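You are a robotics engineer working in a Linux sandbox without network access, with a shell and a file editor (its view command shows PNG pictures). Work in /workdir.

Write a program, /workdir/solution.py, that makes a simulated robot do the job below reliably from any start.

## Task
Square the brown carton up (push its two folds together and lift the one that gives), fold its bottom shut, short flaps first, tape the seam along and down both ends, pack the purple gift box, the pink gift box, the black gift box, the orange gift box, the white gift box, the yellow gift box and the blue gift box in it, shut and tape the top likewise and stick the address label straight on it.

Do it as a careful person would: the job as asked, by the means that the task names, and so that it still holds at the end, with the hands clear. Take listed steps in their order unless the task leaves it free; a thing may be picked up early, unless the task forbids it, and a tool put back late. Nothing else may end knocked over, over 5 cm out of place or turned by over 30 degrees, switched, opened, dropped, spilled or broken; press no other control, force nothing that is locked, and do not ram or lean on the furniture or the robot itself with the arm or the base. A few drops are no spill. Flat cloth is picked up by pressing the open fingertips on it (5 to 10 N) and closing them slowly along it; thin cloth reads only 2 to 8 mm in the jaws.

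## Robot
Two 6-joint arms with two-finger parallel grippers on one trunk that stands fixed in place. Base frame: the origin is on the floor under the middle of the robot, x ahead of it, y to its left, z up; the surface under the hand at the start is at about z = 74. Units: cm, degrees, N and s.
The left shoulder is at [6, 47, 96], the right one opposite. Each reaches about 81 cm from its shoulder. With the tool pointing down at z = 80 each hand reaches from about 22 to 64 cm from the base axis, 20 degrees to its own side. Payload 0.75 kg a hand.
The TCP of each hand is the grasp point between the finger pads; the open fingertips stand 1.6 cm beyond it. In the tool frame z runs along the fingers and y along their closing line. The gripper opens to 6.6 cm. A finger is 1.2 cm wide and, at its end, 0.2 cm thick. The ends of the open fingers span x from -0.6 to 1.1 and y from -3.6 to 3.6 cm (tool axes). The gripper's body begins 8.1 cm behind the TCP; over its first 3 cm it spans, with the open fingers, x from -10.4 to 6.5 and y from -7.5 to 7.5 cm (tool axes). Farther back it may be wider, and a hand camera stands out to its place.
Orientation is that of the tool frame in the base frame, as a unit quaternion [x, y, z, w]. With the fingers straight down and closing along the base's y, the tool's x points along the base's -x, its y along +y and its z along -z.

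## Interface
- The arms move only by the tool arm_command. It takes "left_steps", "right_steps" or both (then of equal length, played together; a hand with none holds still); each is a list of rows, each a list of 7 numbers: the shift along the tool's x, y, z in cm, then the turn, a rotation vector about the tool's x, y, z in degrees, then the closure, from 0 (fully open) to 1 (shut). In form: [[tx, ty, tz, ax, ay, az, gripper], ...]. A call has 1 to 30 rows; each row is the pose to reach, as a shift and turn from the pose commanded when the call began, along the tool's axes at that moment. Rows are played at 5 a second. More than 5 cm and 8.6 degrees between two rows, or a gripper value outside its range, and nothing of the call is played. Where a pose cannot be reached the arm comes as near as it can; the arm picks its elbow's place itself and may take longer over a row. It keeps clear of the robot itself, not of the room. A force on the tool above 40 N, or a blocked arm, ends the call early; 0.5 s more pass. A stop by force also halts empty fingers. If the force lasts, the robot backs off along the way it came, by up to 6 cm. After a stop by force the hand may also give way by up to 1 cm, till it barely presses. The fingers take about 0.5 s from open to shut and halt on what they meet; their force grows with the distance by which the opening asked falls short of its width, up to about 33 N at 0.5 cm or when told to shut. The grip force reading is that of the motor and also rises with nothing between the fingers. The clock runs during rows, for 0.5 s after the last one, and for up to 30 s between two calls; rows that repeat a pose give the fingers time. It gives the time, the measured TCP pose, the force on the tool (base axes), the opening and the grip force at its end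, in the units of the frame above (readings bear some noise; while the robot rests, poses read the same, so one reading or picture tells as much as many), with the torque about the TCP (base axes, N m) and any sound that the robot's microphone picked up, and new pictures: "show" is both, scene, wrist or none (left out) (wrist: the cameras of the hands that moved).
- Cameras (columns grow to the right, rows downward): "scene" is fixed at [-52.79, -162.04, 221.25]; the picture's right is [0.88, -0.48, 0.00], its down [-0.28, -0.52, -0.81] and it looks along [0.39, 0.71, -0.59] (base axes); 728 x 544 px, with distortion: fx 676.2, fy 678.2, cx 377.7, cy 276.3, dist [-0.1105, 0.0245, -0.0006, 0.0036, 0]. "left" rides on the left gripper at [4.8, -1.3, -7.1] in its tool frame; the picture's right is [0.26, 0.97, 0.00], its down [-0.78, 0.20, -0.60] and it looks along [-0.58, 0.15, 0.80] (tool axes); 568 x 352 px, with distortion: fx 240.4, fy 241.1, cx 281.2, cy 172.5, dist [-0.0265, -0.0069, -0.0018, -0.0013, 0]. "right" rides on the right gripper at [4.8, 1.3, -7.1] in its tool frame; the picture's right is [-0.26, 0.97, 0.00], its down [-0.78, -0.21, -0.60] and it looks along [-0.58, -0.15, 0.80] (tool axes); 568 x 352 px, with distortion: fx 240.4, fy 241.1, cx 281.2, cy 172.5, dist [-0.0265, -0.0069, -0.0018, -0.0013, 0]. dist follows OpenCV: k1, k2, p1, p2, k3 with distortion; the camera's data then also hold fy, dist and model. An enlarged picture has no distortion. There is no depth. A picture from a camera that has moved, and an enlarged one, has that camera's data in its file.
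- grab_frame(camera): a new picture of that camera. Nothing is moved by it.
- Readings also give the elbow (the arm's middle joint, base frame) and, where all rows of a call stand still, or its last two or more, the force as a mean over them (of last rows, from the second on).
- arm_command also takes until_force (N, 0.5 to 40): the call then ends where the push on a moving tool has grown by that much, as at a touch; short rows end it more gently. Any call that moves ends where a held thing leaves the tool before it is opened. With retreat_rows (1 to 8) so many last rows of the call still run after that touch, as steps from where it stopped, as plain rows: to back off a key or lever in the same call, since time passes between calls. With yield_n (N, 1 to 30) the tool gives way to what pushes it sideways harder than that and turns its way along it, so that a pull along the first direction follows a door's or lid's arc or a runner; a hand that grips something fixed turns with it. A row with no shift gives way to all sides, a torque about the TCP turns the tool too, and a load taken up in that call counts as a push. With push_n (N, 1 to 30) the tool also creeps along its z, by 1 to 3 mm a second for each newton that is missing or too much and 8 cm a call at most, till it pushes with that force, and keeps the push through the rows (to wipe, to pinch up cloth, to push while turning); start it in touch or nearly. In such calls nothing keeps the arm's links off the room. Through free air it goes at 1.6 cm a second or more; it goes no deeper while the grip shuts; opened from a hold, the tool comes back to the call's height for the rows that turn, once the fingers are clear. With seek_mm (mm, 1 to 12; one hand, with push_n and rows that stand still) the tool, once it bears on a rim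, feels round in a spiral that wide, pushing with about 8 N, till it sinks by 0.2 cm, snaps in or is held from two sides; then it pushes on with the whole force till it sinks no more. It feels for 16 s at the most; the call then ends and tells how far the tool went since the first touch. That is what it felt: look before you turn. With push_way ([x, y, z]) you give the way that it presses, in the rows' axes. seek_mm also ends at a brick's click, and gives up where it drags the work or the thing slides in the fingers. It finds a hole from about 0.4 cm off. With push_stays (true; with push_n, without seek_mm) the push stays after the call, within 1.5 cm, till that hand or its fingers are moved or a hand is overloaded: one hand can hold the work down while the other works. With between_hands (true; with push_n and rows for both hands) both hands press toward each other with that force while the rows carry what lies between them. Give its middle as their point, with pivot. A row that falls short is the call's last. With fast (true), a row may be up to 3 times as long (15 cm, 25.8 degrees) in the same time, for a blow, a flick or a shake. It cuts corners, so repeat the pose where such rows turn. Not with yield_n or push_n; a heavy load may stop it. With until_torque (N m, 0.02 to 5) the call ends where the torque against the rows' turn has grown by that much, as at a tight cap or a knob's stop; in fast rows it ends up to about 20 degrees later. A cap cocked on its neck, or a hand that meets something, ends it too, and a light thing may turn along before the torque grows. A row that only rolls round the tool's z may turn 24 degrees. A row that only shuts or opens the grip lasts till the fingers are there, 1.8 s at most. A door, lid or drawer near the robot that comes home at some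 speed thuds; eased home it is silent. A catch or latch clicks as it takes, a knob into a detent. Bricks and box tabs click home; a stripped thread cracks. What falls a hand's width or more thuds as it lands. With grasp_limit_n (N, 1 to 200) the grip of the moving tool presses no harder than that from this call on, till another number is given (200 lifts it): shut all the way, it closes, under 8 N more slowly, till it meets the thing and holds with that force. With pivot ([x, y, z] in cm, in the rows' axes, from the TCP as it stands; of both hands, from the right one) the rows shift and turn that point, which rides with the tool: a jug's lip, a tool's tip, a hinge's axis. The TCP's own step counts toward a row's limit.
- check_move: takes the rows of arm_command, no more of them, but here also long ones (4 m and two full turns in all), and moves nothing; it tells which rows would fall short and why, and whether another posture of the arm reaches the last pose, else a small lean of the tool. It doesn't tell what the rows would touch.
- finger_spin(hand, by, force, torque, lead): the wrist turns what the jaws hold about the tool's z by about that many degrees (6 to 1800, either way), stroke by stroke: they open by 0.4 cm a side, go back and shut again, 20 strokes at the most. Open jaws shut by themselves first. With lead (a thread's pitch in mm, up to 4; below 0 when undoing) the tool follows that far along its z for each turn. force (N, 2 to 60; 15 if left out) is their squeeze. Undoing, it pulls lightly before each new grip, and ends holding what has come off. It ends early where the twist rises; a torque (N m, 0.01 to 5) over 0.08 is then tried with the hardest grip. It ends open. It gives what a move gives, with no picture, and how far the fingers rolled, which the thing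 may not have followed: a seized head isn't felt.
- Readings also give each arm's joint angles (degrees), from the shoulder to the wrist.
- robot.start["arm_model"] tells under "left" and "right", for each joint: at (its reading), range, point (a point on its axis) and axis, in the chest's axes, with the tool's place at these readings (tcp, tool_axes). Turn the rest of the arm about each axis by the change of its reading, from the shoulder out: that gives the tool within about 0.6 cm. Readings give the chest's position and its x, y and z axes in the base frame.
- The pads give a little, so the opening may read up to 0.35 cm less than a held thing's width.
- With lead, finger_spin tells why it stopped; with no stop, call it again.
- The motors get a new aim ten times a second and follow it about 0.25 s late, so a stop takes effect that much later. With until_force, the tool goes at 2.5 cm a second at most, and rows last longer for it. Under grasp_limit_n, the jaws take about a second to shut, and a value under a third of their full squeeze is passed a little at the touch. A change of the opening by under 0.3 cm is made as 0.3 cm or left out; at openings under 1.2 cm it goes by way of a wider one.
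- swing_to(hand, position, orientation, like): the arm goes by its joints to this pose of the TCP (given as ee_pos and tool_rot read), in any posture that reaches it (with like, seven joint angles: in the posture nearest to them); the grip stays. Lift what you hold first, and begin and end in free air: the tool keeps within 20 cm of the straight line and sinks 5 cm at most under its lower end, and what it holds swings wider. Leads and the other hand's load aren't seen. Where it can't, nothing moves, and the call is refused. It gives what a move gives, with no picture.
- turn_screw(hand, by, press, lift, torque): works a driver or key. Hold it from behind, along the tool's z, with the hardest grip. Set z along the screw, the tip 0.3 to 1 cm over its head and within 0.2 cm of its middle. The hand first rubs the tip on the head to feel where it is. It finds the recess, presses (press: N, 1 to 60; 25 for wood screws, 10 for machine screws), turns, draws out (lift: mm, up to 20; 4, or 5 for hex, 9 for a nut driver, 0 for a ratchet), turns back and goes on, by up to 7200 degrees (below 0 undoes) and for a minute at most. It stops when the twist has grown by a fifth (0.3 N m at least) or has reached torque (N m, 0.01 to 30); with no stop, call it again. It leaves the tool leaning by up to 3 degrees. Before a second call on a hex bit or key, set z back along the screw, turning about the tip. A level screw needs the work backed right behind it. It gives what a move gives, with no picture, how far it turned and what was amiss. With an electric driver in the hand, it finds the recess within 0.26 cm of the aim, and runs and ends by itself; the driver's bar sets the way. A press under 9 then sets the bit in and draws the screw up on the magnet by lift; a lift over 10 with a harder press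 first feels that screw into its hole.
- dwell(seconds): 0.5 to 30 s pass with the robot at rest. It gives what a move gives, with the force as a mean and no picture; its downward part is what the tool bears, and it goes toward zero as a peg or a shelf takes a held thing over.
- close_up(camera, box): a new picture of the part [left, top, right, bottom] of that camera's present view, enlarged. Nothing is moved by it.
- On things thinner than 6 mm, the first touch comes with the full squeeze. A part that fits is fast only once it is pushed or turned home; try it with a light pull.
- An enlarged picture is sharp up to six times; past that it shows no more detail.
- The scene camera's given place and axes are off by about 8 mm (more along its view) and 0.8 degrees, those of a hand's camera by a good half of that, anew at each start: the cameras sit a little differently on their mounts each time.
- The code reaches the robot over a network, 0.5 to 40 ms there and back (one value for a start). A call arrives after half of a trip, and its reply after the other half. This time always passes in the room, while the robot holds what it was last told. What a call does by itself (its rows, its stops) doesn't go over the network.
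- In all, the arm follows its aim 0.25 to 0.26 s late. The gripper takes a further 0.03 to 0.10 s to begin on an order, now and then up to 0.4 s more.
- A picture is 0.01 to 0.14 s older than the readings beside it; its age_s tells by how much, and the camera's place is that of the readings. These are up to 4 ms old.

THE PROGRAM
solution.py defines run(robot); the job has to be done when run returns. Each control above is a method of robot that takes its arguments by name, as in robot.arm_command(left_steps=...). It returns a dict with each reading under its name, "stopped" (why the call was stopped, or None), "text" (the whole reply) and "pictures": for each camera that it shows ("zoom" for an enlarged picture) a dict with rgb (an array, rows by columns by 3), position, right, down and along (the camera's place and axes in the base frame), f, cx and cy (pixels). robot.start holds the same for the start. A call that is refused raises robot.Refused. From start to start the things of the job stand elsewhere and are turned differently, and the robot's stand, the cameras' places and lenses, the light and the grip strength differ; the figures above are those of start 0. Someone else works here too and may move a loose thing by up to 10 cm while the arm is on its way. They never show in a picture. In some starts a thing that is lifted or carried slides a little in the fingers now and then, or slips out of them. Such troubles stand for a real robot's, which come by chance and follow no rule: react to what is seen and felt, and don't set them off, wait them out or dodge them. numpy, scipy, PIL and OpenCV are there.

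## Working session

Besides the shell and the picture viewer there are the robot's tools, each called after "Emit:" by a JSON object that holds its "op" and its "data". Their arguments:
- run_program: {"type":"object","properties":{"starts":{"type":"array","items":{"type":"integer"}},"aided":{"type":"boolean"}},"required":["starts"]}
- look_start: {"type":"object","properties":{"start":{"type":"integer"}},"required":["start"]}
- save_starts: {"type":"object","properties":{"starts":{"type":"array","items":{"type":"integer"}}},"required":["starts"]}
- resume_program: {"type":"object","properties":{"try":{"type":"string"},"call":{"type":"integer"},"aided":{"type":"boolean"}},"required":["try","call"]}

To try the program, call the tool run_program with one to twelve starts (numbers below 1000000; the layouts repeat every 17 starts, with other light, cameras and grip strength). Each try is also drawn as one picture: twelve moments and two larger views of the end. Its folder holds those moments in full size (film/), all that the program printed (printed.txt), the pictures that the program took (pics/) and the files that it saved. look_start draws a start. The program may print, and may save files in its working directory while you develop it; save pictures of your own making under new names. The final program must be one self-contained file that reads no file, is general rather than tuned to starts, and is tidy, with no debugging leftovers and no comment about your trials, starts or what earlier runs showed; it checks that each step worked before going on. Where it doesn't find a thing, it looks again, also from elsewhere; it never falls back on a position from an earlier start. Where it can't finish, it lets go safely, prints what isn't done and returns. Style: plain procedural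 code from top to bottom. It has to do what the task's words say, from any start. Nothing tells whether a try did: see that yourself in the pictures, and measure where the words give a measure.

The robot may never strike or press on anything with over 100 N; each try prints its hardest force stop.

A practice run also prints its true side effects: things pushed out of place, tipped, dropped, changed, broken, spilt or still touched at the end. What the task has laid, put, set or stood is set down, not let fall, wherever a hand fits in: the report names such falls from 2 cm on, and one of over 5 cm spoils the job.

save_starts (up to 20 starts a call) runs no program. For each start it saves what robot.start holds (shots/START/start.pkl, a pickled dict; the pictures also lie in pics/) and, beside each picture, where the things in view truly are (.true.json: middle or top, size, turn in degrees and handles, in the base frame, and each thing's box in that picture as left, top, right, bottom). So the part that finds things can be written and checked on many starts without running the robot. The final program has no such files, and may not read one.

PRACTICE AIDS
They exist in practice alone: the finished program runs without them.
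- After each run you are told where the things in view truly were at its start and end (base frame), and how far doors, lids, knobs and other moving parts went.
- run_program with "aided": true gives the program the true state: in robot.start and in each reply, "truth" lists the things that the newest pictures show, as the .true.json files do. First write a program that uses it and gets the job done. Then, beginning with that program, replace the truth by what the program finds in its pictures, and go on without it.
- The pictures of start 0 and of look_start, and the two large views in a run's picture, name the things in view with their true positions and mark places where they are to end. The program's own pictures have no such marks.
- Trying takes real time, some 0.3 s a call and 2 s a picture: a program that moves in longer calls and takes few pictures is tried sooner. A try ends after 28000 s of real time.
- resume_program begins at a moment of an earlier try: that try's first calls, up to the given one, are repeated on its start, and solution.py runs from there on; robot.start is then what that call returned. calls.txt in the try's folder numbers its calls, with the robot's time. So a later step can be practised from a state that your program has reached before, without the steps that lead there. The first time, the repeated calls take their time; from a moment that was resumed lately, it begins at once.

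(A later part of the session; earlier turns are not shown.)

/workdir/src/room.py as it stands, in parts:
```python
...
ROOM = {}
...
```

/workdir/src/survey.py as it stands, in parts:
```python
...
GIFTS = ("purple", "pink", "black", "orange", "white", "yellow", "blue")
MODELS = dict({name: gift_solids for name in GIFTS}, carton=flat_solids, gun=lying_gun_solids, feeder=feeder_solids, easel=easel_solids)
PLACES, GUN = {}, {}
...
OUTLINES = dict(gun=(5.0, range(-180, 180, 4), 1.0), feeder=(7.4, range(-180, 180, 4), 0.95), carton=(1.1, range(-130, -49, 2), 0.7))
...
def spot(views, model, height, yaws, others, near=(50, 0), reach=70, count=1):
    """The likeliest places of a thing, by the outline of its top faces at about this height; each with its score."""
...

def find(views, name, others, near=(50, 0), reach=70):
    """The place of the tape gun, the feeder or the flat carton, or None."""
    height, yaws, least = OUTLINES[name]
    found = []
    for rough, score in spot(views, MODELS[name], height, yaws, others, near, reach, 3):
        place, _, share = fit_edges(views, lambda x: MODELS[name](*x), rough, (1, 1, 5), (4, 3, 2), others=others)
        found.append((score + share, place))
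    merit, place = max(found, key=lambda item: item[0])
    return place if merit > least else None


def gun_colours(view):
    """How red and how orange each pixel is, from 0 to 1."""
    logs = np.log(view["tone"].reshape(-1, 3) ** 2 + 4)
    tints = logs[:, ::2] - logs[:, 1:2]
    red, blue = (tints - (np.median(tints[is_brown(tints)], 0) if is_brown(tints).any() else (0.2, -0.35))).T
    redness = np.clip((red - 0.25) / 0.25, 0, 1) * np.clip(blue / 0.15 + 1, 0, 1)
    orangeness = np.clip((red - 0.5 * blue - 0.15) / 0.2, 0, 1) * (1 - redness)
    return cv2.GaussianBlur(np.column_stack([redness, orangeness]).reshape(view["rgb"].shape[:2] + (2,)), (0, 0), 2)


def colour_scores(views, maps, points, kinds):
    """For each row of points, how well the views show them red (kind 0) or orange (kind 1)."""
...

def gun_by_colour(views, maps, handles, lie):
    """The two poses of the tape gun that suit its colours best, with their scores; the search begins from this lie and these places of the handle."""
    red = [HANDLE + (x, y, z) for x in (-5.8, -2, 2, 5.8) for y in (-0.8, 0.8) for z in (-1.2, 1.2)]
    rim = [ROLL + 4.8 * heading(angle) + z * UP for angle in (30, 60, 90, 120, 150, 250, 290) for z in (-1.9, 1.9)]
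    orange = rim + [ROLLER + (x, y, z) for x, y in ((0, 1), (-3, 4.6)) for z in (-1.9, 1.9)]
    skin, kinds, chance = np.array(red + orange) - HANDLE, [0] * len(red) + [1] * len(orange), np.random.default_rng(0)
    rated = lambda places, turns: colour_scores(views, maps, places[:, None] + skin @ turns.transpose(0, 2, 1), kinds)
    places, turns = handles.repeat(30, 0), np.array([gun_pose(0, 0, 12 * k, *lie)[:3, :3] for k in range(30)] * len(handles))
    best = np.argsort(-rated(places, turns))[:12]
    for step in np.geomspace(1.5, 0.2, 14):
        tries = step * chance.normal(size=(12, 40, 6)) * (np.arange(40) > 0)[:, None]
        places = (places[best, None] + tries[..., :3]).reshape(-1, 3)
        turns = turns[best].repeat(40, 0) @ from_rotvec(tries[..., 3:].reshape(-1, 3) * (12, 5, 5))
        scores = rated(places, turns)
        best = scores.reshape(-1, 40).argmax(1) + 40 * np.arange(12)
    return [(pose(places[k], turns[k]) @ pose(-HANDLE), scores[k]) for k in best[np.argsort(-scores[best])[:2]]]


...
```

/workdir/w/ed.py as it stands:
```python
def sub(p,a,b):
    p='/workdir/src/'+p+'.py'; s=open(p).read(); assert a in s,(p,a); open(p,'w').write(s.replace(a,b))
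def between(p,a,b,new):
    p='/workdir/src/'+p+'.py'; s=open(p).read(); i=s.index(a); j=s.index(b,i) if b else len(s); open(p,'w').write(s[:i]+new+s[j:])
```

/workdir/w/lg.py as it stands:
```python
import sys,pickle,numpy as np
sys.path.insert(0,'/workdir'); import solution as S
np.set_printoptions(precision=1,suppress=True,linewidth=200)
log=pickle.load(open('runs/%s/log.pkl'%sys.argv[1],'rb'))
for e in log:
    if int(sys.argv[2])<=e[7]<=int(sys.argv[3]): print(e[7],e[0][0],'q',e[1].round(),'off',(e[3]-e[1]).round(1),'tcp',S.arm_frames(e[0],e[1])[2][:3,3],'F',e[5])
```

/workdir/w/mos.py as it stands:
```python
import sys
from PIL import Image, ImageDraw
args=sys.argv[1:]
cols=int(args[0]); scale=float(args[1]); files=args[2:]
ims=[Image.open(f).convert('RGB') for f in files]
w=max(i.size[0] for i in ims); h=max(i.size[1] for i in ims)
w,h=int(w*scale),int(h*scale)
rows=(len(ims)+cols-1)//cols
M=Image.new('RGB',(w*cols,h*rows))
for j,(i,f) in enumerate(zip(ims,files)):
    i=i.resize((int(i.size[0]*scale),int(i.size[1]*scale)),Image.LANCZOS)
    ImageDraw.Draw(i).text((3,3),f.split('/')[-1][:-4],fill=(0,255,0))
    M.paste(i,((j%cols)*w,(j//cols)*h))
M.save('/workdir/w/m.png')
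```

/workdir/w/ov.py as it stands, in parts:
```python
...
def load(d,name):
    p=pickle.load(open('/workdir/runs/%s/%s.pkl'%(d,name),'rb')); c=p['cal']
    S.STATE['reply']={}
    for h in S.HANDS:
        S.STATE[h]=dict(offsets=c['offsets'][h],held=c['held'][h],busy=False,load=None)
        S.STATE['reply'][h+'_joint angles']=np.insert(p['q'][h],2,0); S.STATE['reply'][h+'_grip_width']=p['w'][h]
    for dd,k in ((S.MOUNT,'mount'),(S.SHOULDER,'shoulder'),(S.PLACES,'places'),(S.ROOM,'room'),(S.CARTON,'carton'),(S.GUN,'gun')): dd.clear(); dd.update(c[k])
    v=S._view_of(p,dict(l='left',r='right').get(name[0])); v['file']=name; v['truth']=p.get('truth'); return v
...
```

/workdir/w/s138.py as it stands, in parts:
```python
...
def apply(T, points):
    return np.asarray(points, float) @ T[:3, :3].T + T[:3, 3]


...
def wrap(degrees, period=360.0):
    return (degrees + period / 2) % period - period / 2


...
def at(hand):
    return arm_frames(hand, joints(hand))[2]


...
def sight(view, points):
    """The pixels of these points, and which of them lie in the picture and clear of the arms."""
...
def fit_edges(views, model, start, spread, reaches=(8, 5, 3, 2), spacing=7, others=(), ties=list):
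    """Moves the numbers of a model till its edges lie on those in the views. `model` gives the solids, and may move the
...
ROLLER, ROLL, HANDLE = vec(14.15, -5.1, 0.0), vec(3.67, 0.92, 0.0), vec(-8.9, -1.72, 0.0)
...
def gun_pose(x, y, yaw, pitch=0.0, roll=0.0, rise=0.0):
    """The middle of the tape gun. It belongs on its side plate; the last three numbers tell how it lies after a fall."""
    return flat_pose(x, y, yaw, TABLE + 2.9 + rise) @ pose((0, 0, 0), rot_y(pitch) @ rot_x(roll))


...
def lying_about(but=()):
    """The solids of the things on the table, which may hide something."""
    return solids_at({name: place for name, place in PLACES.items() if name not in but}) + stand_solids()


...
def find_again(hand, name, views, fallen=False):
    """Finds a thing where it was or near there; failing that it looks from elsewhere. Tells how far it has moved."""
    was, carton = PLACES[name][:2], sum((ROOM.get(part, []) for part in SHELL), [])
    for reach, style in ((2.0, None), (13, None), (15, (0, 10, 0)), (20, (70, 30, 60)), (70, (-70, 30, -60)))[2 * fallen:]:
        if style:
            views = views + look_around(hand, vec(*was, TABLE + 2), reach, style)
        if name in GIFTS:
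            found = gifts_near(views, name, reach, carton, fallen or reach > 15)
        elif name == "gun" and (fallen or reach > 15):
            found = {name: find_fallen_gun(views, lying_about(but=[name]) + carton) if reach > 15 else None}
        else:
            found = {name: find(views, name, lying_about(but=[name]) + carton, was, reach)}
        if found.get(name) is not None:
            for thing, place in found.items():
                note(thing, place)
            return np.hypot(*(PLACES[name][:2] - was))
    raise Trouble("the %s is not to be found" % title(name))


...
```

View /workdir/runs/138_start312/film.png

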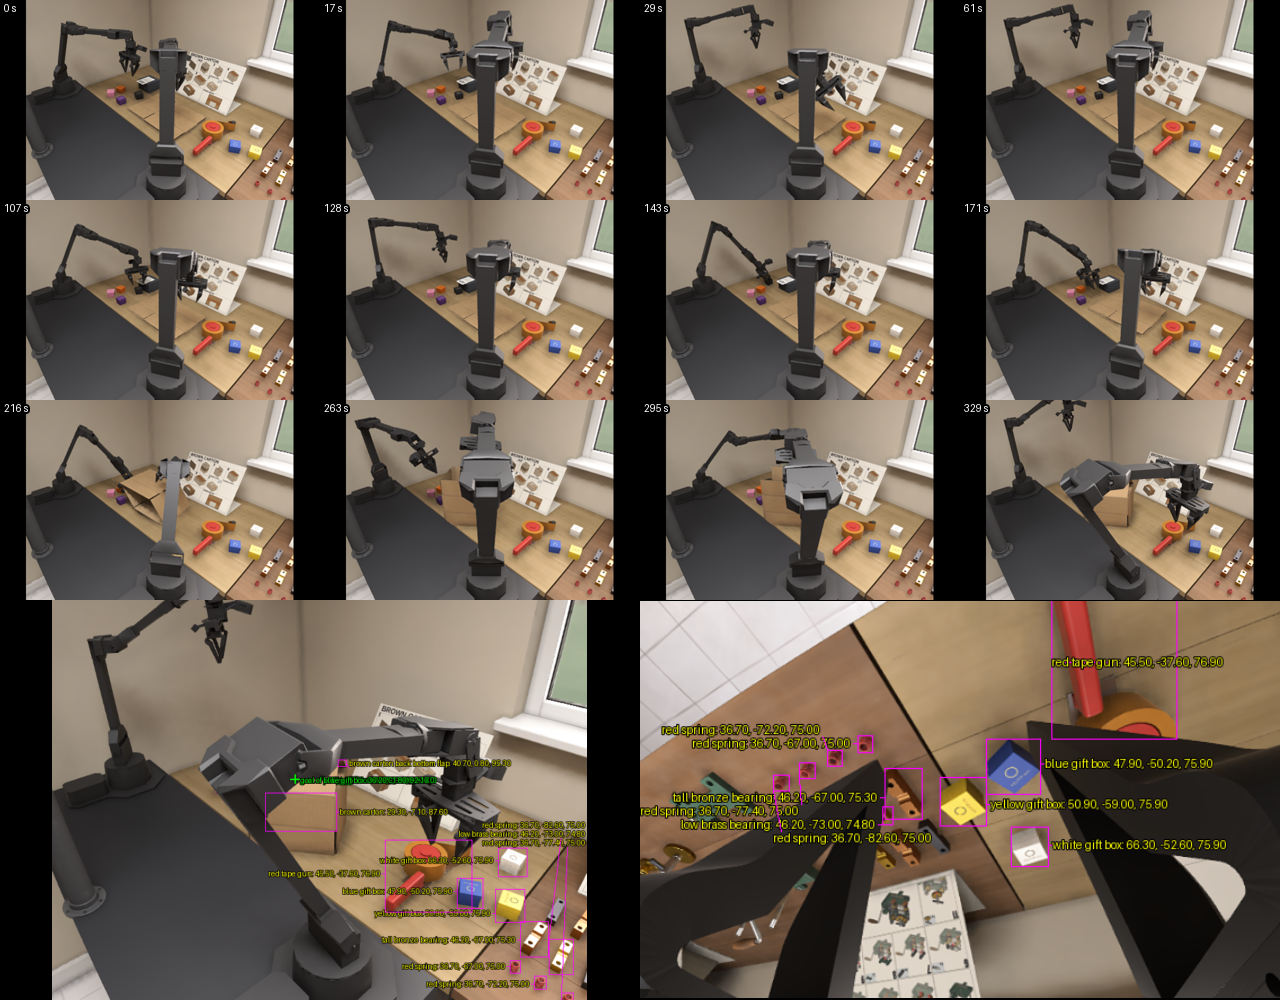

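```bash
cd /workdir; cat w/dry.py | head -80; ls runs/138_start312/*.pkl | tail -12; sed -n 172,190p runs/138_start312/calls.txt | cut -c1-200
```

```text
"""Dry run of solution.py against an ideal robot: dry.py 'code' start..."""
import sys, os, pickle, glob, time, copy, numpy as np
sys.path.insert(0, "/workdir"); os.makedirs("/tmp/dry", exist_ok=True); os.chdir("/tmp/dry")
import solution as S
class R:
    class Refused(Exception): pass
    def __getattr__(s, name):
        def f(**k):
            r = dict(S.STATE["reply"]); r["stopped"] = None; r["text"] = ""; return r
        return f
S.joints = lambda h: S.STATE[h]["q"]
S.opening = lambda h: 5.0 if S.STATE[h]["grip"] == 1 and S.STATE.get("gift") else 6.6 * (1 - S.STATE[h]["grip"])
S.angles = S.snap = S.dzoom = S.look = S.zoom = S.show = S.checkpoint = S.truth = lambda *a, **k: None
S.find_again = lambda *a, **k: 0.0
S.held_gift = lambda h, K: K
_take, _set = S.take_gift, S.set_gift
def take(*a, **k): S.STATE["gift"] = True; return _take(*a, **k)
def set_(*a, **k):
    r = _set(*a, **k); S.STATE["gift"] = False; return r
S.take_gift, S.set_gift = take, set_
_choose = S.choose
def choose(hand, ways, *a, **k):
    m, n, way, q = S.rate(hand, ways, *a, **k)
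    if m < S.DEV.get("tell", 0.5): print("   [%s %s merit %.2f #%s q %s]" % (sys._getframe(2).f_code.co_name, hand, m, n, None if q is None else q.round().astype(int)))
    if m < -0.3: raise S.Trouble("the %s hand cannot get there" % hand)
    return way, q
S.choose = choose
if os.path.exists("/workdir/w/dry_patch.py"): exec(open("/workdir/w/dry_patch.py").read(), S.__dict__)
def layout(s):
    c = pickle.load(open("/workdir/w/lay/%d.pkl" % s, "rb"))
    S.STATE.clear(); S.STATE["robot"] = R(); st = pickle.load(open("/workdir/shots/%d/start.pkl" % s, "rb")); S.STATE["reply"] = st
    for h in S.HANDS:
        q = np.delete(st[h + "_joint angles"], 2); T = S.arm_frames(h, q)[2]
        S.STATE[h] = dict(offsets=np.zeros(6), grip=0.0, busy=False, gift=None, load=None, held=np.zeros((0, 4)), slack=np.zeros(6), q=q, goal=T, aim=T)
    S.CARTON.update(lying=True, bottom=False, numbers=np.zeros(8)); S.ROOM.clear(); S.PLACES.clear(); S.mount_cameras(); S.furnish(); S.STATE["edge"] = c["edge"]; S.DEV["n"] = 0
    S.STATE["scene"] = S.view_of.__globals__["_view_of"](st["pictures"]["scene"])
    for n, p in c["places"].items(): S.note(n, p)
def from_ck(run, n):
    c = pickle.load(open(glob.glob("/workdir/runs/%03d_*/ck%d.pkl" % (run, n))[0], "rb")); S.DEV["start"] = str(s)
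    S.ROOM.clear(); S.PLACES.clear(); S.resume(R(), run, n); S.furnish(); S.expect() if "near" in S.ROOM else None
S.from_ck = from_ck
starts = [int(a) for a in sys.argv[2:]] or sorted(int(f.split("/")[-1][:-4]) for f in glob.glob("/workdir/w/lay/*.pkl"))
for s in starts:
    layout(s); t = time.process_time(); print("start", s, end=" ")
    try: exec(sys.argv[1], S.__dict__); print("ok", S.DEV["n"], "calls %.0fs" % (time.process_time() - t))
    except S.Trouble as e:
        import traceback; print("TROUBLE", e, [f.name for f in traceback.extract_tb(e.__traceback__)][2:])
runs/138_start312/s183.pkl
runs/138_start312/z004.pkl
runs/138_start312/z005.pkl
runs/138_start312/z006.pkl
runs/138_start312/z047.pkl
runs/138_start312/z058.pkl
runs/138_start312/z072.pkl
runs/138_start312/z101.pkl
runs/138_start312/z136.pkl
runs/138_start312/z151.pkl
runs/138_start312/z165.pkl
runs/138_start312/z181.pkl
172 303.3 s arm_command
173 304.8 s arm_command
174 306.0 s swing_to
175 310.5 s arm_command
176 312.1 s arm_command
177 314.0 s arm_command
178 315.6 s swing_to
179 317.5 s swing_to
180 317.6 s grab_frame
181 317.7 s close_up
182 319.9 s arm_command
183 319.9 s grab_frame
184 321.4 s arm_command
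185 322.7 s arm_command
186 324.8 s swing_to
187 325.9 s arm_command
188 327.1 s arm_command
189 328.5 s swing_to
```

```bash
cd /workdir; python3 - <<'E'
import pickle, numpy as np
np.set_printoptions(precision=1, suppress=True)
for n in (42,176,182):
    c=pickle.load(open('runs/138_start312/ck%d.pkl'%n,'rb'))
    print(n, {k:v for k,v in c['cal']['places'].items() if k in('gun','blue','white','yellow')}, c['cal']['gun'])
E
python3 w/mos.py 2 1 runs/138_start312/r180.png runs/138_start312/z181.png
```

```text
42 {'gun': array([ 44.9, -38. ,   1.9]), 'white': array([ 65.6, -53.1,   4. ]), 'yellow': array([ 50. , -59.6,  12.8]), 'blue': array([ 47.3, -50.7,  29.3])} {'home': array([ 44.9, -38. ,   1.9])}
176 {'gun': array([ 44.9, -38. ,   1.9]), 'white': array([ 65.6, -53.1,   4. ]), 'yellow': array([ 50. , -59.6,  12.8]), 'blue': array([ 47.3, -50.7,  29.3])} {'home': array([ 44.9, -38. ,   1.9])}
182 {'gun': array([  51. ,  -34.1, -143.7]), 'white': array([ 65.6, -53.1,   4. ]), 'yellow': array([ 50. , -59.6,  12.8]), 'blue': array([ 47.3, -50.7,  29.3])} {'home': array([  51. ,  -34.1, -143.7])}
```

View /workdir/w/m.png

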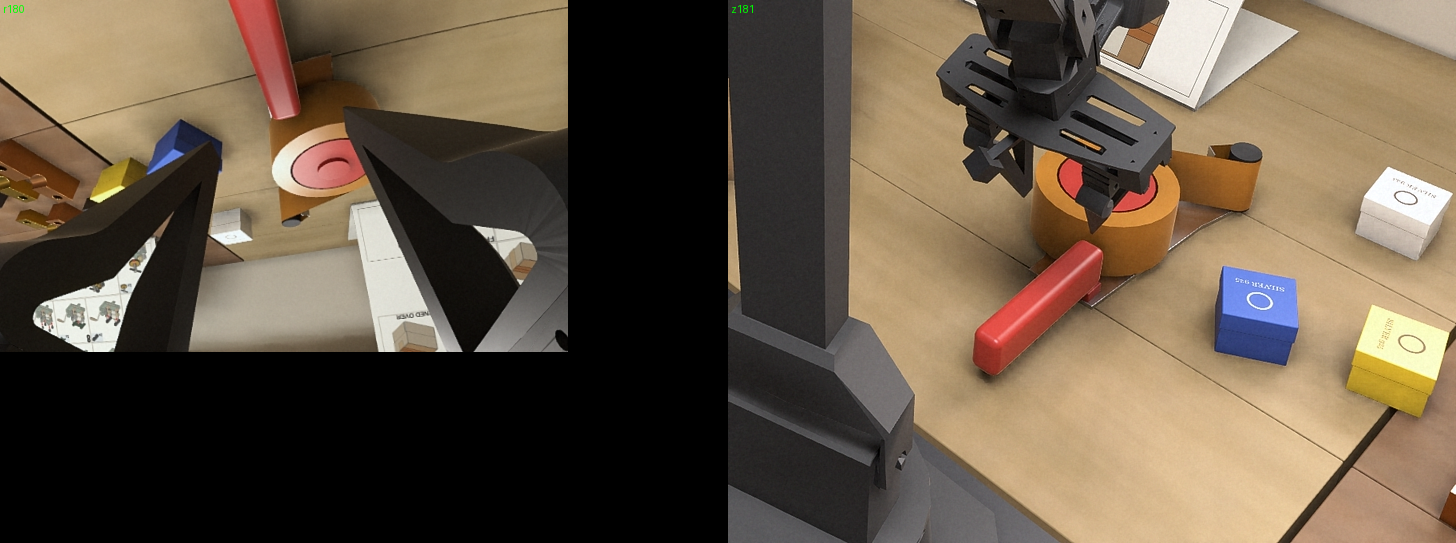

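```bash
cd /workdir; ls w/*.py | tr '\n' ' '; cat w/t6.py | head -30
```

```text
w/act.py w/act2.py w/act3.py w/all.py w/ck.py w/d1.py w/d2.py w/d3.py w/dev.py w/dry.py w/dry_patch.py w/e1.py w/e10.py w/e11.py w/e12.py w/e13.py w/e14.py w/e15.py w/e16.py w/e17.py w/e18.py w/e19.py w/e2.py w/e20.py w/e21.py w/e22.py w/e23.py w/e24.py w/e25.py w/e26.py w/e27.py w/e28.py w/e29.py w/e3.py w/e30.py w/e31.py w/e32.py w/e33.py w/e34.py w/e35.py w/e36.py w/e37.py w/e38.py w/e39.py w/e4.py w/e40.py w/e41.py w/e42.py w/e43.py w/e44.py w/e45.py w/e46.py w/e47.py w/e48.py w/e49.py w/e5.py w/e50.py w/e51.py w/e52.py w/e53.py w/e54.py w/e55.py w/e56.py w/e57.py w/e58.py w/e59.py w/e6.py w/e60.py w/e61.py w/e62.py w/e63.py w/e64.py w/e65.py w/e66.py w/e67.py w/e68.py w/e69.py w/e7.py w/e70.py w/e71.py w/e72.py w/e73.py w/e74.py w/e75.py w/e76.py w/e8.py w/e9.py w/ed.py w/ends.py w/film.py w/fl.py w/gun.py w/lab1.py w/lab2.py w/lab3.py w/label_old.py w/lay.py w/lg.py w/maps.py w/mklay.py w/mos.py w/motion_old.py w/off.py w/ov.py w/s138.py w/setup_before_vblock.py w/setup_vblock.py w/survey_old.py w/t1.py w/t10.py w/t11.py w/t12.py w/t13.py w/t14.py w/t15.py w/t16.py w/t2.py w/t20.py w/t21.py w/t3.py w/t4.py w/t5.py w/t50.py w/t6.py w/t7.py w/t8.py w/t9.py w/truths.py w/up.py w/v1.py w/v10.py w/v11.py w/v12.py w/v13.py w/v14.py w/v2.py w/v3.py w/v4.py w/v5.py w/v6.py w/v7.py w/v8.py w/v9.py w/vision_old.py import sys,os; sys.path.insert(0,'/workdir/w'); from t5 import *
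def tint(view, spot_):
    C, tints = S.carton_now(), []
    for across in ((-1.5, -1.1, -0.7, 0.7, 1.1, 1.5), (-5.5, -5, -4.5, 4.5, 5, 5.5)):
        points = S.apply(C, [spot_ + y * S.Y for y in across])
        tints.append(S.tints_at(view, points[~S.hidden(points, view["eye"][:3, 3], [S.block(C, -S.HALF, S.HALF)])])[0])
    return (np.median(tints[0], 0) - np.median(tints[1], 0)) @ (1, -0.5, 0) if min(map(len, tints)) > 2 else 0
for d in sys.argv[1:]:
    d=os.path.basename(d)
    for ses in sessions_of(d):
        ov.load(d,ses[min(5,len(ses)-1)]); num=S.CARTON['numbers'].copy(); out=[]
        for n in ses[2:]:
            v=ov.load(d,n); S.CARTON['numbers']=num
            for end in (-1,1):
                edge=S.vec(end*(S.HALF[0]+S.BOARD),0,S.TOP); f=end*S.unit(S.apply(S.inv(S.carton_now()),v['eye'][:3,3])-edge)[0]
                if f>0.42:
                    p=np.array([tint(v,edge-z*S.UP) for z in np.arange(0.8,5.4,0.1)]); m=np.median(p)
                    if m>0.05 or n[0]!='z': out.append('%s%s m%.2f min%.2f@%.1f'%('LR'[end>0],n,m,p.min()/max(m,.01),0.8+0.1*p.argmin()))
        print(d[-3:],'T' if S.CARTON['bottom'] else 'B',' | '.join(out))
```

```bash
cd /workdir; cat w/ov.py; cat w/t5.py | head -20
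```

```text
"""ov.py RUNDIR 'model code' names... : overlay of solids on saved views -> w/m.png"""
import sys,pickle,numpy as np,cv2
sys.path.insert(0,'/workdir'); import solution as S
def load(d,name):
    p=pickle.load(open('/workdir/runs/%s/%s.pkl'%(d,name),'rb')); c=p['cal']
    S.STATE['reply']={}
    for h in S.HANDS:
        S.STATE[h]=dict(offsets=c['offsets'][h],held=c['held'][h],busy=False,load=None)
        S.STATE['reply'][h+'_joint angles']=np.insert(p['q'][h],2,0); S.STATE['reply'][h+'_grip_width']=p['w'][h]
    for dd,k in ((S.MOUNT,'mount'),(S.SHOULDER,'shoulder'),(S.PLACES,'places'),(S.ROOM,'room'),(S.CARTON,'carton'),(S.GUN,'gun')): dd.clear(); dd.update(c[k])
    v=S._view_of(p,dict(l='left',r='right').get(name[0])); v['file']=name; v['truth']=p.get('truth'); return v
def draw(v,solids,others=()):
    im=v['rgb'].copy(); c=S.corners_of(solids); m=S.edge_marks(solids,v,5,others); pts=S.marked(c,m); px,seen=S.sight(v,pts)
    for p in px[seen]: cv2.circle(im,(int(round(p[0])),int(round(p[1]))),1,(0,255,0),-1)
    cv2.putText(im,v['file'],(4,16),0,0.6,(255,255,0),2); return im
def sheet(ims,cols,h=300):
    ims=[cv2.resize(i,(int(i.shape[1]*h/i.shape[0]),h),interpolation=cv2.INTER_AREA) for i in ims]; w=max(i.shape[1] for i in ims)
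    ims=[np.pad(i,((0,0),(0,w-i.shape[1]),(0,0))) for i in ims]; ims+=[ims[0]*0]*(-len(ims)%cols)
    cv2.imwrite('/workdir/w/m.png',np.vstack([np.hstack(ims[k:k+cols]) for k in range(0,len(ims),cols)])[...,::-1])
import sys,glob,os,pickle,numpy as np
sys.path.insert(0,'/workdir/w'); import ov; from ov import S
def sessions_of(d):
    names=sorted((os.path.basename(f)[:-4] for f in glob.glob('/workdir/runs/%s/[lrz][0-9]*.pkl'%d)),key=lambda n:int(n[1:]))
    sessions,cur,had=[],None,False
    for n in names:
        c=pickle.load(open('/workdir/runs/%s/%s.pkl'%(d,n),'rb'))['cal']
        if 'gun' not in c['places'] and c['gun'].get('home') is not None: had,cur=True,None; continue
        if had and c['carton']['taped']: cur=[]; sessions.append(cur); had=False
        if cur is not None and not c['carton']['lying'] and len(cur)<10 and (not cur or int(n[1:])-int(cur[-1][1:])<6): cur.append(n)
    return [s for s in sessions if len(s)>4]
if __name__=='__main__':
  for d in sys.argv[1:]:
    d=os.path.basename(d)
    for ses in sessions_of(d):
        ov.load(d,ses[min(5,len(ses)-1)]); num=S.CARTON['numbers'].copy(); out=[]
        for n in ses[2:]:
            v=ov.load(d,n); S.CARTON['numbers']=num
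            for end in (-1,1):
                edge=S.vec(end*(S.HALF[0]+S.BOARD),0,S.TOP); f=end*S.unit(S.apply(S.inv(S.carton_now()),v['eye'][:3,3])-edge)[0]
```

```bash
cd /workdir; cat > w/g1.py <<'E'
import sys,glob,os,pickle,numpy as np
sys.path.insert(0,'/workdir/w'); import ov; from ov import S
def pairs(d):
    names=sorted((os.path.basename(f)[:-4] for f in glob.glob('/workdir/runs/%s/[lrz][0-9]*.pkl'%d)),key=lambda n:int(n[1:]))
    for a,b in zip(names,names[1:]):
        if a[0]=='r' and b[0]=='z' and int(b[1:])-int(a[1:])==1 and int(a[1:])>60:
            v=ov.load(d,a)
            if 'gun' in S.PLACES and len(S.PLACES['gun'])==3 and np.linalg.norm(S.at('right')[:2,3]-S.apply(S.gun_pose(*S.PLACES['gun']),S.GRIP)[:2])<5 and S.at('right')[2,3]<90:
                yield a,b
def skin():
    red = [S.HANDLE + (x, y, 1.2) for x in (-5.5,-3.5, -1.5, 0.5, 2.5) for y in (-0.4,0, 0.4)]
    return np.array(red)
if __name__=='__main__':
  for d in sys.argv[1:]:
    d=os.path.basename(d)
    for a,b in pairs(d):
        views=[ov.load(d,a),ov.load(d,b)]; was=S.PLACES['gun']
        others=S.lying_about(but=['gun'])+sum((S.ROOM.get(p,[]) for p in S.SHELL),[])
        out=[]; maps=[S.gun_colours(v) for v in views]
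        for reach in (2,13):
            row=[]
            for rough,score in S.spot(views,S.MODELS['gun'],5.0,range(-180,180,4),others,was,reach,3):
                if score<=0: continue
                place,_,share=S.fit_edges(views,lambda x:S.MODELS['gun'](*x),rough,(1,1,5),(4,3,2),others=others)
                col=S.colour_scores(views,maps,S.apply(S.gun_pose(*place),skin())[None],[0]*len(skin()))[0]
                row.append((score+share,'%s%.2f+%.2f c%.2f'%('*' if np.hypot(*(place-was)[:2])<2 and abs(S.wrap(place[2]-was[2]))<8 else '',score,share,col)))
            out.append(' '.join(r[1] for r in sorted(row,reverse=True)[:2]))
        print(d[-3:],a,' | '.join(out),flush=True)
E
(OMP_NUM_THREADS=1 python3 w/g1.py runs/138_* > /tmp/a.txt & OMP_NUM_THREADS=1 python3 w/g1.py runs/135_* > /tmp/b.txt; wait); cat /tmp/a.txt /tmp/b.txt
```

```text
310 r185 *0.69+0.86 c0.24 | *0.69+0.86 c0.24 0.64+0.64 c-0.15
310 r257 *0.68+0.81 c0.21 | *0.68+0.81 c0.21 0.64+0.58 c-0.15
310 r497 *0.70+0.87 c0.23 | *0.70+0.87 c0.23 0.65+0.65 c-0.15
310 r570 *0.70+0.63 c0.24 | *0.70+0.63 c0.24 0.66+0.67 c-0.15
311 r145 *0.47+0.60 c0.13 | *0.47+0.60 c0.13 0.43+0.50 c-0.15
311 r224 *0.48+0.48 c0.32 | *0.50+0.64 c0.20 0.49+0.35 c-0.20
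311 r464 *0.48+0.80 c0.21 | *0.48+0.80 c0.21 0.44+0.64 c0.00
311 r539 0.38+0.16 c-0.30 | 0.47+0.36 c0.25 0.46+0.28 c-0.14
311 r558 *0.48+0.86 c0.20 | *0.48+0.86 c0.20 0.43+0.57 c0.00
311 r610 *0.51+0.88 c0.20 | *0.51+0.88 c0.20 0.48+0.59 c-0.11
312 r180 *0.48+0.47 c0.44 | 0.44+0.61 c0.00 *0.48+0.47 c0.44
313 r139 *0.50+0.73 c0.38 | *0.50+0.73 c0.38 0.43+0.43 c-0.01
313 r217 *0.58+0.62 c0.32 | *0.59+0.82 c0.47 0.54+0.63 c0.00
313 r470 *0.47+0.64 c0.36 | *0.47+0.64 c0.36 0.41+0.49 c0.00
313 r544 *0.56+0.62 c0.31 | *0.56+0.62 c0.31 0.49+0.56 c0.00
314 r153 *0.73+0.74 c0.43 | *0.73+0.74 c0.43 0.69+0.56 c-0.30
314 r221 *0.69+0.52 c0.43 | *0.69+0.52 c0.43 0.65+0.41 c-0.15
314 r461 *0.73+0.75 c0.42 | *0.73+0.75 c0.42 0.68+0.62 c-0.15
314 r531 *0.70+0.50 c0.43 | *0.70+0.50 c0.43 0.65+0.41 c-0.15
314 r547 *0.72+0.70 c0.43 | *0.72+0.70 c0.43 0.67+0.58 c-0.30
314 r588 *0.70+0.49 c0.36 | *0.70+0.49 c0.36 0.65+0.42 c-0.30
315 r167 *0.54+0.80 c0.56 | *0.54+0.80 c0.56 0.52+0.43 c-0.30
315 r238 *0.63+0.79 c0.46 | *0.63+0.79 c0.46 0.59+0.51 c-0.30
315 r471 *0.53+0.57 c0.53 | *0.53+0.57 c0.53 0.51+0.48 c-0.15
315 r545 *0.73+0.81 c0.32 | *0.73+0.81 c0.32 0.69+0.57 c-0.27
316 r190 *0.70+0.86 c0.23 | *0.70+0.86 c0.23 0.64+0.61 c-0.21
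316 r261 *0.65+0.87 c0.23 | *0.65+0.87 c0.23 0.62+0.58 c-0.30
316 r500 *0.68+0.85 c0.26 | *0.68+0.85 c0.26 0.64+0.61 c-0.15
316 r569 *0.66+0.83 c0.23 | *0.66+0.83 c0.23 0.62+0.53 c-0.30
317 r158 *0.79+0.88 c0.54 | *0.79+0.88 c0.54 0.70+0.66 c0.00
317 r228 *0.78+0.88 c0.45 | *0.78+0.88 c0.45 0.71+0.59 c-0.30
317 r468 *0.79+0.88 c0.54 | *0.79+0.88 c0.54 0.70+0.66 c0.00
317 r537 *0.78+0.86 c0.39 | *0.78+0.86 c0.39 0.70+0.59 c-0.30
318 r137 *0.73+0.78 c0.54 | *0.73+0.78 c0.54 0.72+0.63 c-0.30
318 r204 *0.73+0.57 c0.51 | *0.74+0.68 c0.50 0.70+0.63 c-0.30
318 r444 *0.75+0.70 c0.48 | *0.75+0.70 c0.48 0.71+0.69 c-0.22
318 r513 *0.73+0.77 c0.51 | *0.75+0.81 c0.51 0.70+0.63 c-0.30
318 r526 *0.75+0.80 c0.51 | *0.75+0.80 c0.51 0.70+0.66 c-0.27
318 r568 *0.73+0.79 c0.52 | *0.74+0.72 c0.50 0.70+0.69 c-0.30
319 r178 *0.41+0.82 c0.29 | *0.41+0.82 c0.29 0.40+0.58 c-0.24
319 r265 *0.49+0.76 c0.24 | *0.49+0.76 c0.24 0.46+0.47 c-0.26
319 r502 *0.57+0.86 c0.29 | *0.58+0.86 c0.29 0.52+0.58 c-0.21
319 r581 *0.63+0.76 c0.29 | *0.63+0.76 c0.28 0.61+0.49 c-0.15
300 r157 *0.63+0.80 c0.50 | *0.63+0.80 c0.50 0.59+0.52 c-0.24
300 r228 *0.67+0.85 c0.35 | *0.67+0.85 c0.35 0.65+0.55 c-0.30
300 r469 *0.61+0.80 c0.49 | *0.61+0.80 c0.49 0.57+0.62 c0.00
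300 r537 0.58+0.84 c0.41 | 0.70+0.81 c0.43 0.66+0.54 c-0.30
301 r148 *0.53+0.54 c0.55 | *0.53+0.54 c0.55 0.47+0.55 c-0.11
301 r217 0.44+0.77 c0.52 | 0.58+0.79 c0.52 0.56+0.44 c-0.09
301 r456 *0.52+0.58 c0.55 | 0.48+0.63 c-0.06 *0.52+0.58 c0.55
301 r528 0.41+0.20 c0.32 | 0.60+0.58 c0.52 0.58+0.47 c-0.10
302 r157 *0.77+0.87 c0.34 | *0.77+0.87 c0.34 0.71+0.57 c-0.24
302 r227 *0.77+0.62 c0.41 | *0.77+0.62 c0.41 0.71+0.62 c-0.15
302 r465 *0.78+0.84 c0.36 | *0.78+0.84 c0.36 0.70+0.64 c-0.15
302 r532 *0.78+0.84 c0.39 | *0.78+0.84 c0.39 0.71+0.65 c-0.15
303 r168 *0.76+0.74 c0.41 | *0.76+0.74 c0.41 0.72+0.52 c-0.15
303 r238 0.66+0.52 c0.43 | 0.69+0.34 c0.36 0.67+0.34 c-0.15
303 r479 *0.73+0.76 c0.40 | *0.73+0.76 c0.40 0.71+0.51 c-0.15
303 r544 *0.67+0.37 c0.37 | *0.67+0.37 c0.37 0.65+0.34 c-0.15
304 r178 *0.78+0.82 c0.45 | *0.78+0.82 c0.45 0.73+0.55 c-0.15
304 r245 *0.78+0.88 c0.43 | *0.78+0.88 c0.43 0.70+0.61 c-0.30
304 r521 *0.78+0.81 c0.43 | *0.78+0.81 c0.43 0.74+0.57 c-0.15
304 r587 *0.78+0.87 c0.41 | *0.78+0.87 c0.41 0.74+0.62 c-0.15
305 r135 *0.48+0.89 c0.05 | *0.48+0.89 c0.05 0.45+0.69 c-0.03
305 r208 *0.50+0.90 c0.01 | *0.50+0.90 c0.01 0.48+0.70 c-0.03
305 r448 *0.49+0.90 c0.02 | *0.49+0.90 c0.02 0.45+0.65 c-0.15
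305 r517 *0.50+0.87 c0.06 | *0.50+0.87 c0.06 0.49+0.73 c-0.05
306 r158 *0.50+0.53 c0.52 | *0.50+0.53 c0.52 0.46+0.51 c-0.30
306 r226 *0.55+0.74 c0.46 | *0.55+0.74 c0.46 0.51+0.43 c-0.21
306 r485 *0.52+0.83 c0.52 | *0.52+0.83 c0.52 0.49+0.57 c-0.03
306 r553 *0.53+0.55 c0.45 | *0.54+0.83 c0.50 0.51+0.61 c-0.06
306 r568 *0.50+0.76 c0.41 | *0.50+0.76 c0.41 0.46+0.50 c-0.06
306 r609 *0.54+0.82 c0.41 | *0.54+0.82 c0.41 0.52+0.58 c-0.06
307 r181 *0.44+0.68 c-0.13 | *0.44+0.68 c-0.13 0.39+0.62 c-0.12
307 r254 *0.49+0.63 c-0.07 | *0.49+0.63 c-0.07 0.46+0.33 c-0.24
307 r492 *0.43+0.72 c-0.10 | *0.43+0.72 c-0.10 0.38+0.63 c-0.12
307 r540 *0.49+0.65 c-0.05 | *0.49+0.65 c-0.05 0.46+0.40 c-0.15
307 r544 *0.43+0.73 c-0.11 | *0.43+0.73 c-0.11 0.38+0.59 c-0.12
307 r614 *0.49+0.67 c-0.13 | *0.49+0.67 c-0.13 0.46+0.54 c-0.30
308 r175 *0.48+0.80 c0.11 | *0.48+0.80 c0.11 0.44+0.38 c-0.21
308 r246 *0.55+0.77 c0.13 | *0.55+0.77 c0.13 0.52+0.60 c-0.06
308 r262 *0.47+0.81 c0.10 | *0.47+0.81 c0.10 0.44+0.40 c-0.20
308 r304 *0.52+0.48 c0.11 | 0.50+0.65 c-0.09 *0.52+0.48 c0.11
308 r540 *0.44+0.58 c0.11 | *0.44+0.58 c0.11 0.40+0.44 c-0.20
308 r609 *0.53+0.62 c0.16 | *0.53+0.62 c0.16 0.52+0.50 c-0.09
309 r164 *0.47+0.66 c0.24 | *0.47+0.66 c0.24 0.45+0.52 c-0.30
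309 r232 0.45+0.83 c0.26 | 0.50+0.82 c0.26 0.48+0.58 c-0.02
309 r484 *0.47+0.73 c0.27 | *0.47+0.73 c0.27 0.43+0.58 c-0.02
309 r555 *0.51+0.72 c0.31 | *0.51+0.72 c0.31 0.48+0.53 c-0.02
```

```bash
cd /workdir; cat > w/g2.py <<'E'
import sys; sys.path.insert(0,'/workdir/w'); from g1 import *
import time
for d in sys.argv[1:]:
    d=os.path.basename(d)
    for a,b in pairs(d):
        views=[ov.load(d,a),ov.load(d,b)]; was=S.PLACES['gun']
        others=S.lying_about(but=['gun'])+sum((S.ROOM.get(p,[]) for p in S.SHELL),[])
        out=[]; maps=[S.gun_colours(v) for v in views]; t=time.process_time()
        for reach in (2,13):
            row=[]
            for rough,score in S.spot(views,S.MODELS['gun'],5.0,range(-180,180,4),others,was,reach,3):
                if score<=0: continue
                fits=[S.fit_edges(views,lambda x:S.MODELS['gun'](*x),rough,(1,1,5),r,others=others) for r in ((4,3,2),(14,9,6,4,3,2),(25,14,9,6,4,3,2))]
                place,_,share=max(fits,key=lambda f:f[2])
                col=S.colour_scores(views,maps,S.apply(S.gun_pose(*place),skin())[None],[0]*len(skin()))[0]
                row.append((score+share,'%s%.2f+%s c%.2f'%('*' if np.hypot(*(place-was)[:2])<2 and abs(S.wrap(place[2]-was[2]))<8 else '(%.1f %.1f %.0f)'%(*(place-was)[:2],S.wrap(place[2]-was[2])),score,'/'.join('%.2f'%f[2] for f in fits),col), fits[0][2]))
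            row.sort(reverse=True)
            out.append(' '.join(r[1] for r in row[:2]))
            if reach==2 and row[0][2]>0.66: break
        else: print(d[-3:],a,' | '.join(out),flush=True)
E
(OMP_NUM_THREADS=1 python3 w/g2.py runs/138_* > /tmp/a.txt & OMP_NUM_THREADS=1 python3 w/g2.py runs/135_* > /tmp/b.txt; wait); cat /tmp/a.txt /tmp/b.txt
```

```text
310 r570 *0.70+0.63/0.86/0.86 c0.24 | *0.70+0.63/0.86/0.86 c0.24 (7.5 3.9 -149)0.66+0.67/0.67/0.67 c-0.15
311 r145 *0.47+0.60/0.87/0.86 c0.22 | *0.47+0.60/0.87/0.86 c0.22 (3.4 -2.8 70)0.43+0.50/0.50/0.50 c-0.16
311 r224 *0.48+0.48/0.66/0.68 c0.21 | *0.50+0.64/0.66/0.67 c0.21 (4.8 -2.7 64)0.49+0.35/0.33/0.34 c-0.20
311 r539 (-0.4 -0.3 143)0.38+0.16/0.12/0.19 c-0.30 | (2.4 -0.0 1)0.47+0.36/0.59/0.59 c0.19 (8.6 3.8 -149)0.46+0.28/0.39/0.42 c-0.14
312 r180 *0.48+0.47/0.88/0.88 c0.47 | *0.48+0.47/0.88/0.88 c0.47 (6.1 4.0 -146)0.44+0.61/0.63/0.64 c0.00
313 r217 *0.58+0.62/0.87/0.87 c0.50 | *0.59+0.82/0.88/0.88 c0.50 (4.3 7.2 -137)0.54+0.63/0.63/0.68 c0.00
313 r470 *0.47+0.64/0.72/0.72 c0.46 | *0.47+0.64/0.72/0.72 c0.46 (2.0 6.4 -127)0.41+0.49/0.47/0.46 c0.00
313 r544 *0.56+0.62/0.86/0.86 c0.50 | *0.56+0.62/0.86/0.86 c0.50 (3.7 7.1 -134)0.49+0.56/0.65/0.65 c0.00
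314 r221 *0.69+0.52/0.68/0.68 c0.41 | *0.69+0.52/0.68/0.68 c0.41 (6.7 4.8 -148)0.65+0.41/0.44/0.44 c-0.17
314 r531 *0.70+0.50/0.69/0.70 c0.40 | *0.70+0.50/0.69/0.70 c0.40 (6.5 5.0 -145)0.65+0.41/0.44/0.44 c-0.15
314 r588 *0.70+0.49/0.72/0.72 c0.40 | *0.70+0.49/0.72/0.72 c0.40 (8.0 2.7 172)0.65+0.42/0.48/0.46 c-0.30
315 r471 *0.53+0.57/0.84/0.84 c0.56 | *0.53+0.57/0.84/0.84 c0.56 (6.6 3.7 -167)0.51+0.48/0.47/0.48 c-0.15
318 r204 *0.73+0.57/0.80/0.79 c0.52 | *0.74+0.68/0.78/0.79 c0.52 (7.1 -1.9 106)0.70+0.63/0.63/0.64 c-0.30
301 r148 *0.53+0.54/0.84/0.83 c0.56 | *0.53+0.54/0.84/0.83 c0.56 (6.5 3.5 -156)0.47+0.55/0.55/0.58 c-0.09
301 r456 *0.52+0.58/0.84/0.83 c0.55 | *0.52+0.58/0.84/0.83 c0.55 (5.5 4.4 -137)0.48+0.63/0.64/0.63 c-0.06
301 r528 (2.6 0.2 -0)0.41+0.20/0.78/0.78 c0.53 | (2.6 0.2 -0)0.60+0.58/0.78/0.78 c0.53 (8.8 4.1 -148)0.58+0.47/0.60/0.58 c-0.10
302 r227 *0.77+0.62/0.74/0.72 c0.38 | *0.77+0.62/0.74/0.72 c0.38 (8.1 2.7 -150)0.71+0.62/0.61/0.61 c-0.15
303 r238 (2.1 -0.4 -0)0.66+0.52/0.61/0.52 c0.42 | (2.1 -0.3 -1)0.69+0.34/0.54/0.53 c0.40 (8.6 2.9 -150)0.67+0.34/0.48/0.49 c-0.16
303 r544 *0.67+0.37/0.56/0.56 c0.39 | *0.67+0.37/0.56/0.56 c0.39 (7.4 3.1 -147)0.65+0.34/0.50/0.47 c-0.15
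306 r158 *0.50+0.53/0.80/0.80 c0.50 | *0.50+0.53/0.80/0.80 c0.50 (6.6 2.9 -146)0.47+0.46/0.55/0.58 c-0.03
306 r553 *0.53+0.55/0.84/0.83 c0.50 | *0.54+0.83/0.83/0.84 c0.50 (8.0 3.0 -138)0.51+0.61/0.63/0.65 c-0.06
307 r254 *0.49+0.63/0.64/0.64 c-0.04 | *0.49+0.63/0.64/0.64 c-0.04 (7.9 4.0 -161)0.47+0.26/0.45/0.44 c-0.15
307 r540 *0.49+0.65/0.71/0.71 c-0.05 | *0.49+0.65/0.71/0.71 c-0.05 (7.5 3.7 -164)0.46+0.40/0.42/0.43 c-0.15
308 r304 *0.52+0.48/0.79/0.81 c0.09 | *0.52+0.48/0.79/0.81 c0.09 (6.6 4.2 -136)0.50+0.65/0.66/0.65 c-0.09
308 r540 *0.44+0.58/0.83/0.83 c0.11 | *0.44+0.58/0.83/0.83 c0.11 (4.7 -2.4 92)0.40+0.44/0.47/0.47 c-0.21
308 r609 *0.53+0.62/0.72/0.71 c0.14 | *0.53+0.62/0.72/0.71 c0.14 (7.2 4.3 -136)0.52+0.50/0.56/0.57 c-0.09
309 r164 *0.47+0.66/0.87/0.88 c0.32 | *0.47+0.66/0.87/0.88 c0.32 (7.4 1.5 171)0.45+0.52/0.53/0.55 c-0.30
```

```bash
cd /workdir; python3 - <<'E'
import sys; sys.path.insert(0,'/workdir/w')
from ed import *
between('survey','def find(views, name, others','def gun_colours(view):','''def find(views, name, others, near=(50, 0), reach=70):
    """The place of the tape gun, the feeder or the flat carton, or None. At a short reach it cannot have turned much."""
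    height, yaws, least = OUTLINES[name]
    yaws, found = yaws if reach > 3 else PLACES[name][2] + np.arange(-12, 13, 2), []
    for rough, score in spot(views, MODELS[name], height, yaws, others, near, reach, 3 if reach > 3 else 1):
        fits = [fit_edges(views, lambda x: MODELS[name](*x), rough, (1, 1, 5), reaches, others=others) for reaches in ((4, 3, 2), (14, 9, 6, 4, 3, 2))]
        place, _, share = max(fits, key=lambda fit: fit[2])
        found.append((score + share + (handle_redness(views, place) / 2 if name == "gun" else 0), place))
    merit, place = max(found, key=lambda item: item[0])
    return place if merit > least else None


''')
sub('survey','''def gun_by_colour(views''','''def handle_redness(views, place):
    points = apply(gun_pose(*place), [HANDLE + (x, y, 1.2) for x in np.arange(-5.5, 3, 2) for y in (-0.4, 0, 0.4)])
    views = [view for view in views if sight(view, points)[1].any()]
    return colour_scores(views, map(gun_colours, views), points[None], [0] * len(points))[0] if views else 0.0


def gun_by_colour(views''')
sub('gifts','''    for reach, style in ((2.0, None), (13, None), (15, (0, 10, 0)), (20, (70, 30, 60)), (70, (-70, 30, -60)))[2 * fallen:]:
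''','''    rounds = ((2.0, None), (13, None if name in GIFTS else (-30, 20, 0)), (15, (0, 10, 0)), (20, (70, 30, 60)), (70, (-70, 30, -60)))
    for reach, style in rounds[2 * fallen:]:
''')
E
grep -v '^ *$' runs/138_start319/printed.txt | grep -n -B12 -A12 '44 N' | cut -c1-200;  grep -v '^ *$' runs/138_start311/printed.txt | grep -n -B6 -A6 'out of reach' | cut -c1-200
```

```text
1-CHECKPOINT 43
2-== 0 lay_ready t=133 CHECKPOINT 90
3-stopped: stopped in row 8 (left hand): the force on the tool changed by as much as was asked; the commanded pose now lies on the row's line, as far along as the tool got
4-stopped: stopped in row 14 (right hand): the force on the tool changed by as much as was asked; the commanded pose now lies on the row's line, as far along as the tool got
5-inspect [ 36.    7.3 -93.7  -3.3   2.4  -2.8  -1.3   2. ] [np.float64(0.6), np.float64(0.45), np.float64(0.34), np.float64(0.29)]
6-== 1 square t=187 CHECKPOINT 119
7-inspect [ 37.3  -2.6 -50.3  -0.5   1.2  -2.   -1.8   1.8] [np.float64(0.61), np.float64(0.13)]
8-== 2 stand_up t=216 CHECKPOINT 135
9:stopped: stopped in row 6 (left hand): the force on the tool passed its limit at 44 N (the readings are from after the stop); the commanded pose is now the measured one
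10-inspect [ 37.5  -3.  -51.9   1.9  -1.5  -1.2  55.2  94.5] [np.float64(0.68)]
11-inspect [ 37.4  -2.9 -52.8   2.   -1.2  -1.8 108.1 108.6] [np.float64(0.68)]
12-== 3 crease_short_flaps t=280 CHECKPOINT 163
13-== 4 fold_long_flaps t=305 CHECKPOINT 174
14-gun [141.1   0.8   1.1   0.1  -0.5] 0.3 0.3
15-gun [133.    0.8   0.9   0.5   0.4] 0.2 0.76
16-gun [133.4   0.7   1.    0.2   0.7] 0.2 0.77
17-gun [132.4   0.7   1.2   0.3   0.5] 0.3 0.8
18-   press -9.6 -4.9 [-1.9  0.  -0.3] 2.3
19-   press -9.0 -4.9 [-2.3 -0.1 -0.3] 2.33
20-   press -9.0 -3.0 [-2.4 -0.2  0.1] 2.33
21-   press -9.0 -1.2 [-2.2 -0.3  0. ] 2.33
56-packed yellow [-0.1  0.4 -0.  -0.6] 0.9
57-glance [ 36.4  -3.4 -45.4  -2.7 -45.7 -42.2   0.8  -1.5] 0.72
58-packed blue [-0.2 -0.5 -0.  -1.3] 0.94
59-inspect [ 36.4  -3.5 -45.8  -3.2 -45.9 -39.6   0.5  -0.9] [np.float64(0.74)]
60-== 8 pack_all t=682 CHECKPOINT 431
61-glance [ 36.2  -3.1 -46.1  -2.2 -46.2 -39.6  92.9  83.8] 0.79
62:stopped: out of reach
63-== 9 fold_top_flaps t=757 CHECKPOINT 461
64-gun [134.7   0.8   1.1  -0.7  -0.3] 0.3 0.66
65-gun [134.9   0.9   1.2  -0.5  -0.2] 0.2 0.68
66-gun [135.    1.8   1.2  -0.3  -0. ] 0.4 0.81
67-   press -9.6 -4.9 [-1.9  0.1 -0.2] 2.28
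68-   press -9.0 -4.9 [-2.2  0.1 -0.3] 2.31
```

```bash
cd /workdir; sed -n 134,152p runs/138_start319/calls.txt | cut -c1-160; ls runs/138_start319/film | head -20; python3 w/lg.py runs/138_start319 135 150 2>&1 | cut -c1-220; ls runs/138_start319/[lrz]1[345]*.png
```

```text
134 216.9 s grab_frame
135 217.1 s close_up
136 219.5 s arm_command
137 222.4 s arm_command
138 224.1 s swing_to
139 226.1 s swing_to
140 232.7 s arm_command
141 234.6 s arm_command
142 235.3 s swing_to
143 236.1 s swing_to
144 242.6 s dwell
145 246.3 s arm_command
146 248.4 s swing_to
147 248.5 s grab_frame
148 250.5 s swing_to
149 250.5 s grab_frame
150 250.6 s close_up
151 253.5 s arm_command
152 254.6 s arm_command
00_0s.png
01_35s.png
02_97s.png
03_137s.png
04_179s.png
05_265s.png
06_333s.png
07_459s.png
08_568s.png
09_784s.png
10_917s.png
11_1023s.png
Traceback (most recent call last):
  File "/workdir/w/lg.py", line 4, in <module>
    log=pickle.load(open('runs/%s/log.pkl'%sys.argv[1],'rb'))
                    ~~~~^^^^^^^^^^^^^^^^^^^^^^^^^^^^^^^^^^^^
FileNotFoundError: [Errno 2] No such file or directory: 'runs/runs/138_start319/log.pkl'
runs/138_start319/l132.png
runs/138_start319/l147.png
runs/138_start319/r134.png
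runs/138_start319/r149.png
runs/138_start319/z135.png
runs/138_start319/z150.png
```

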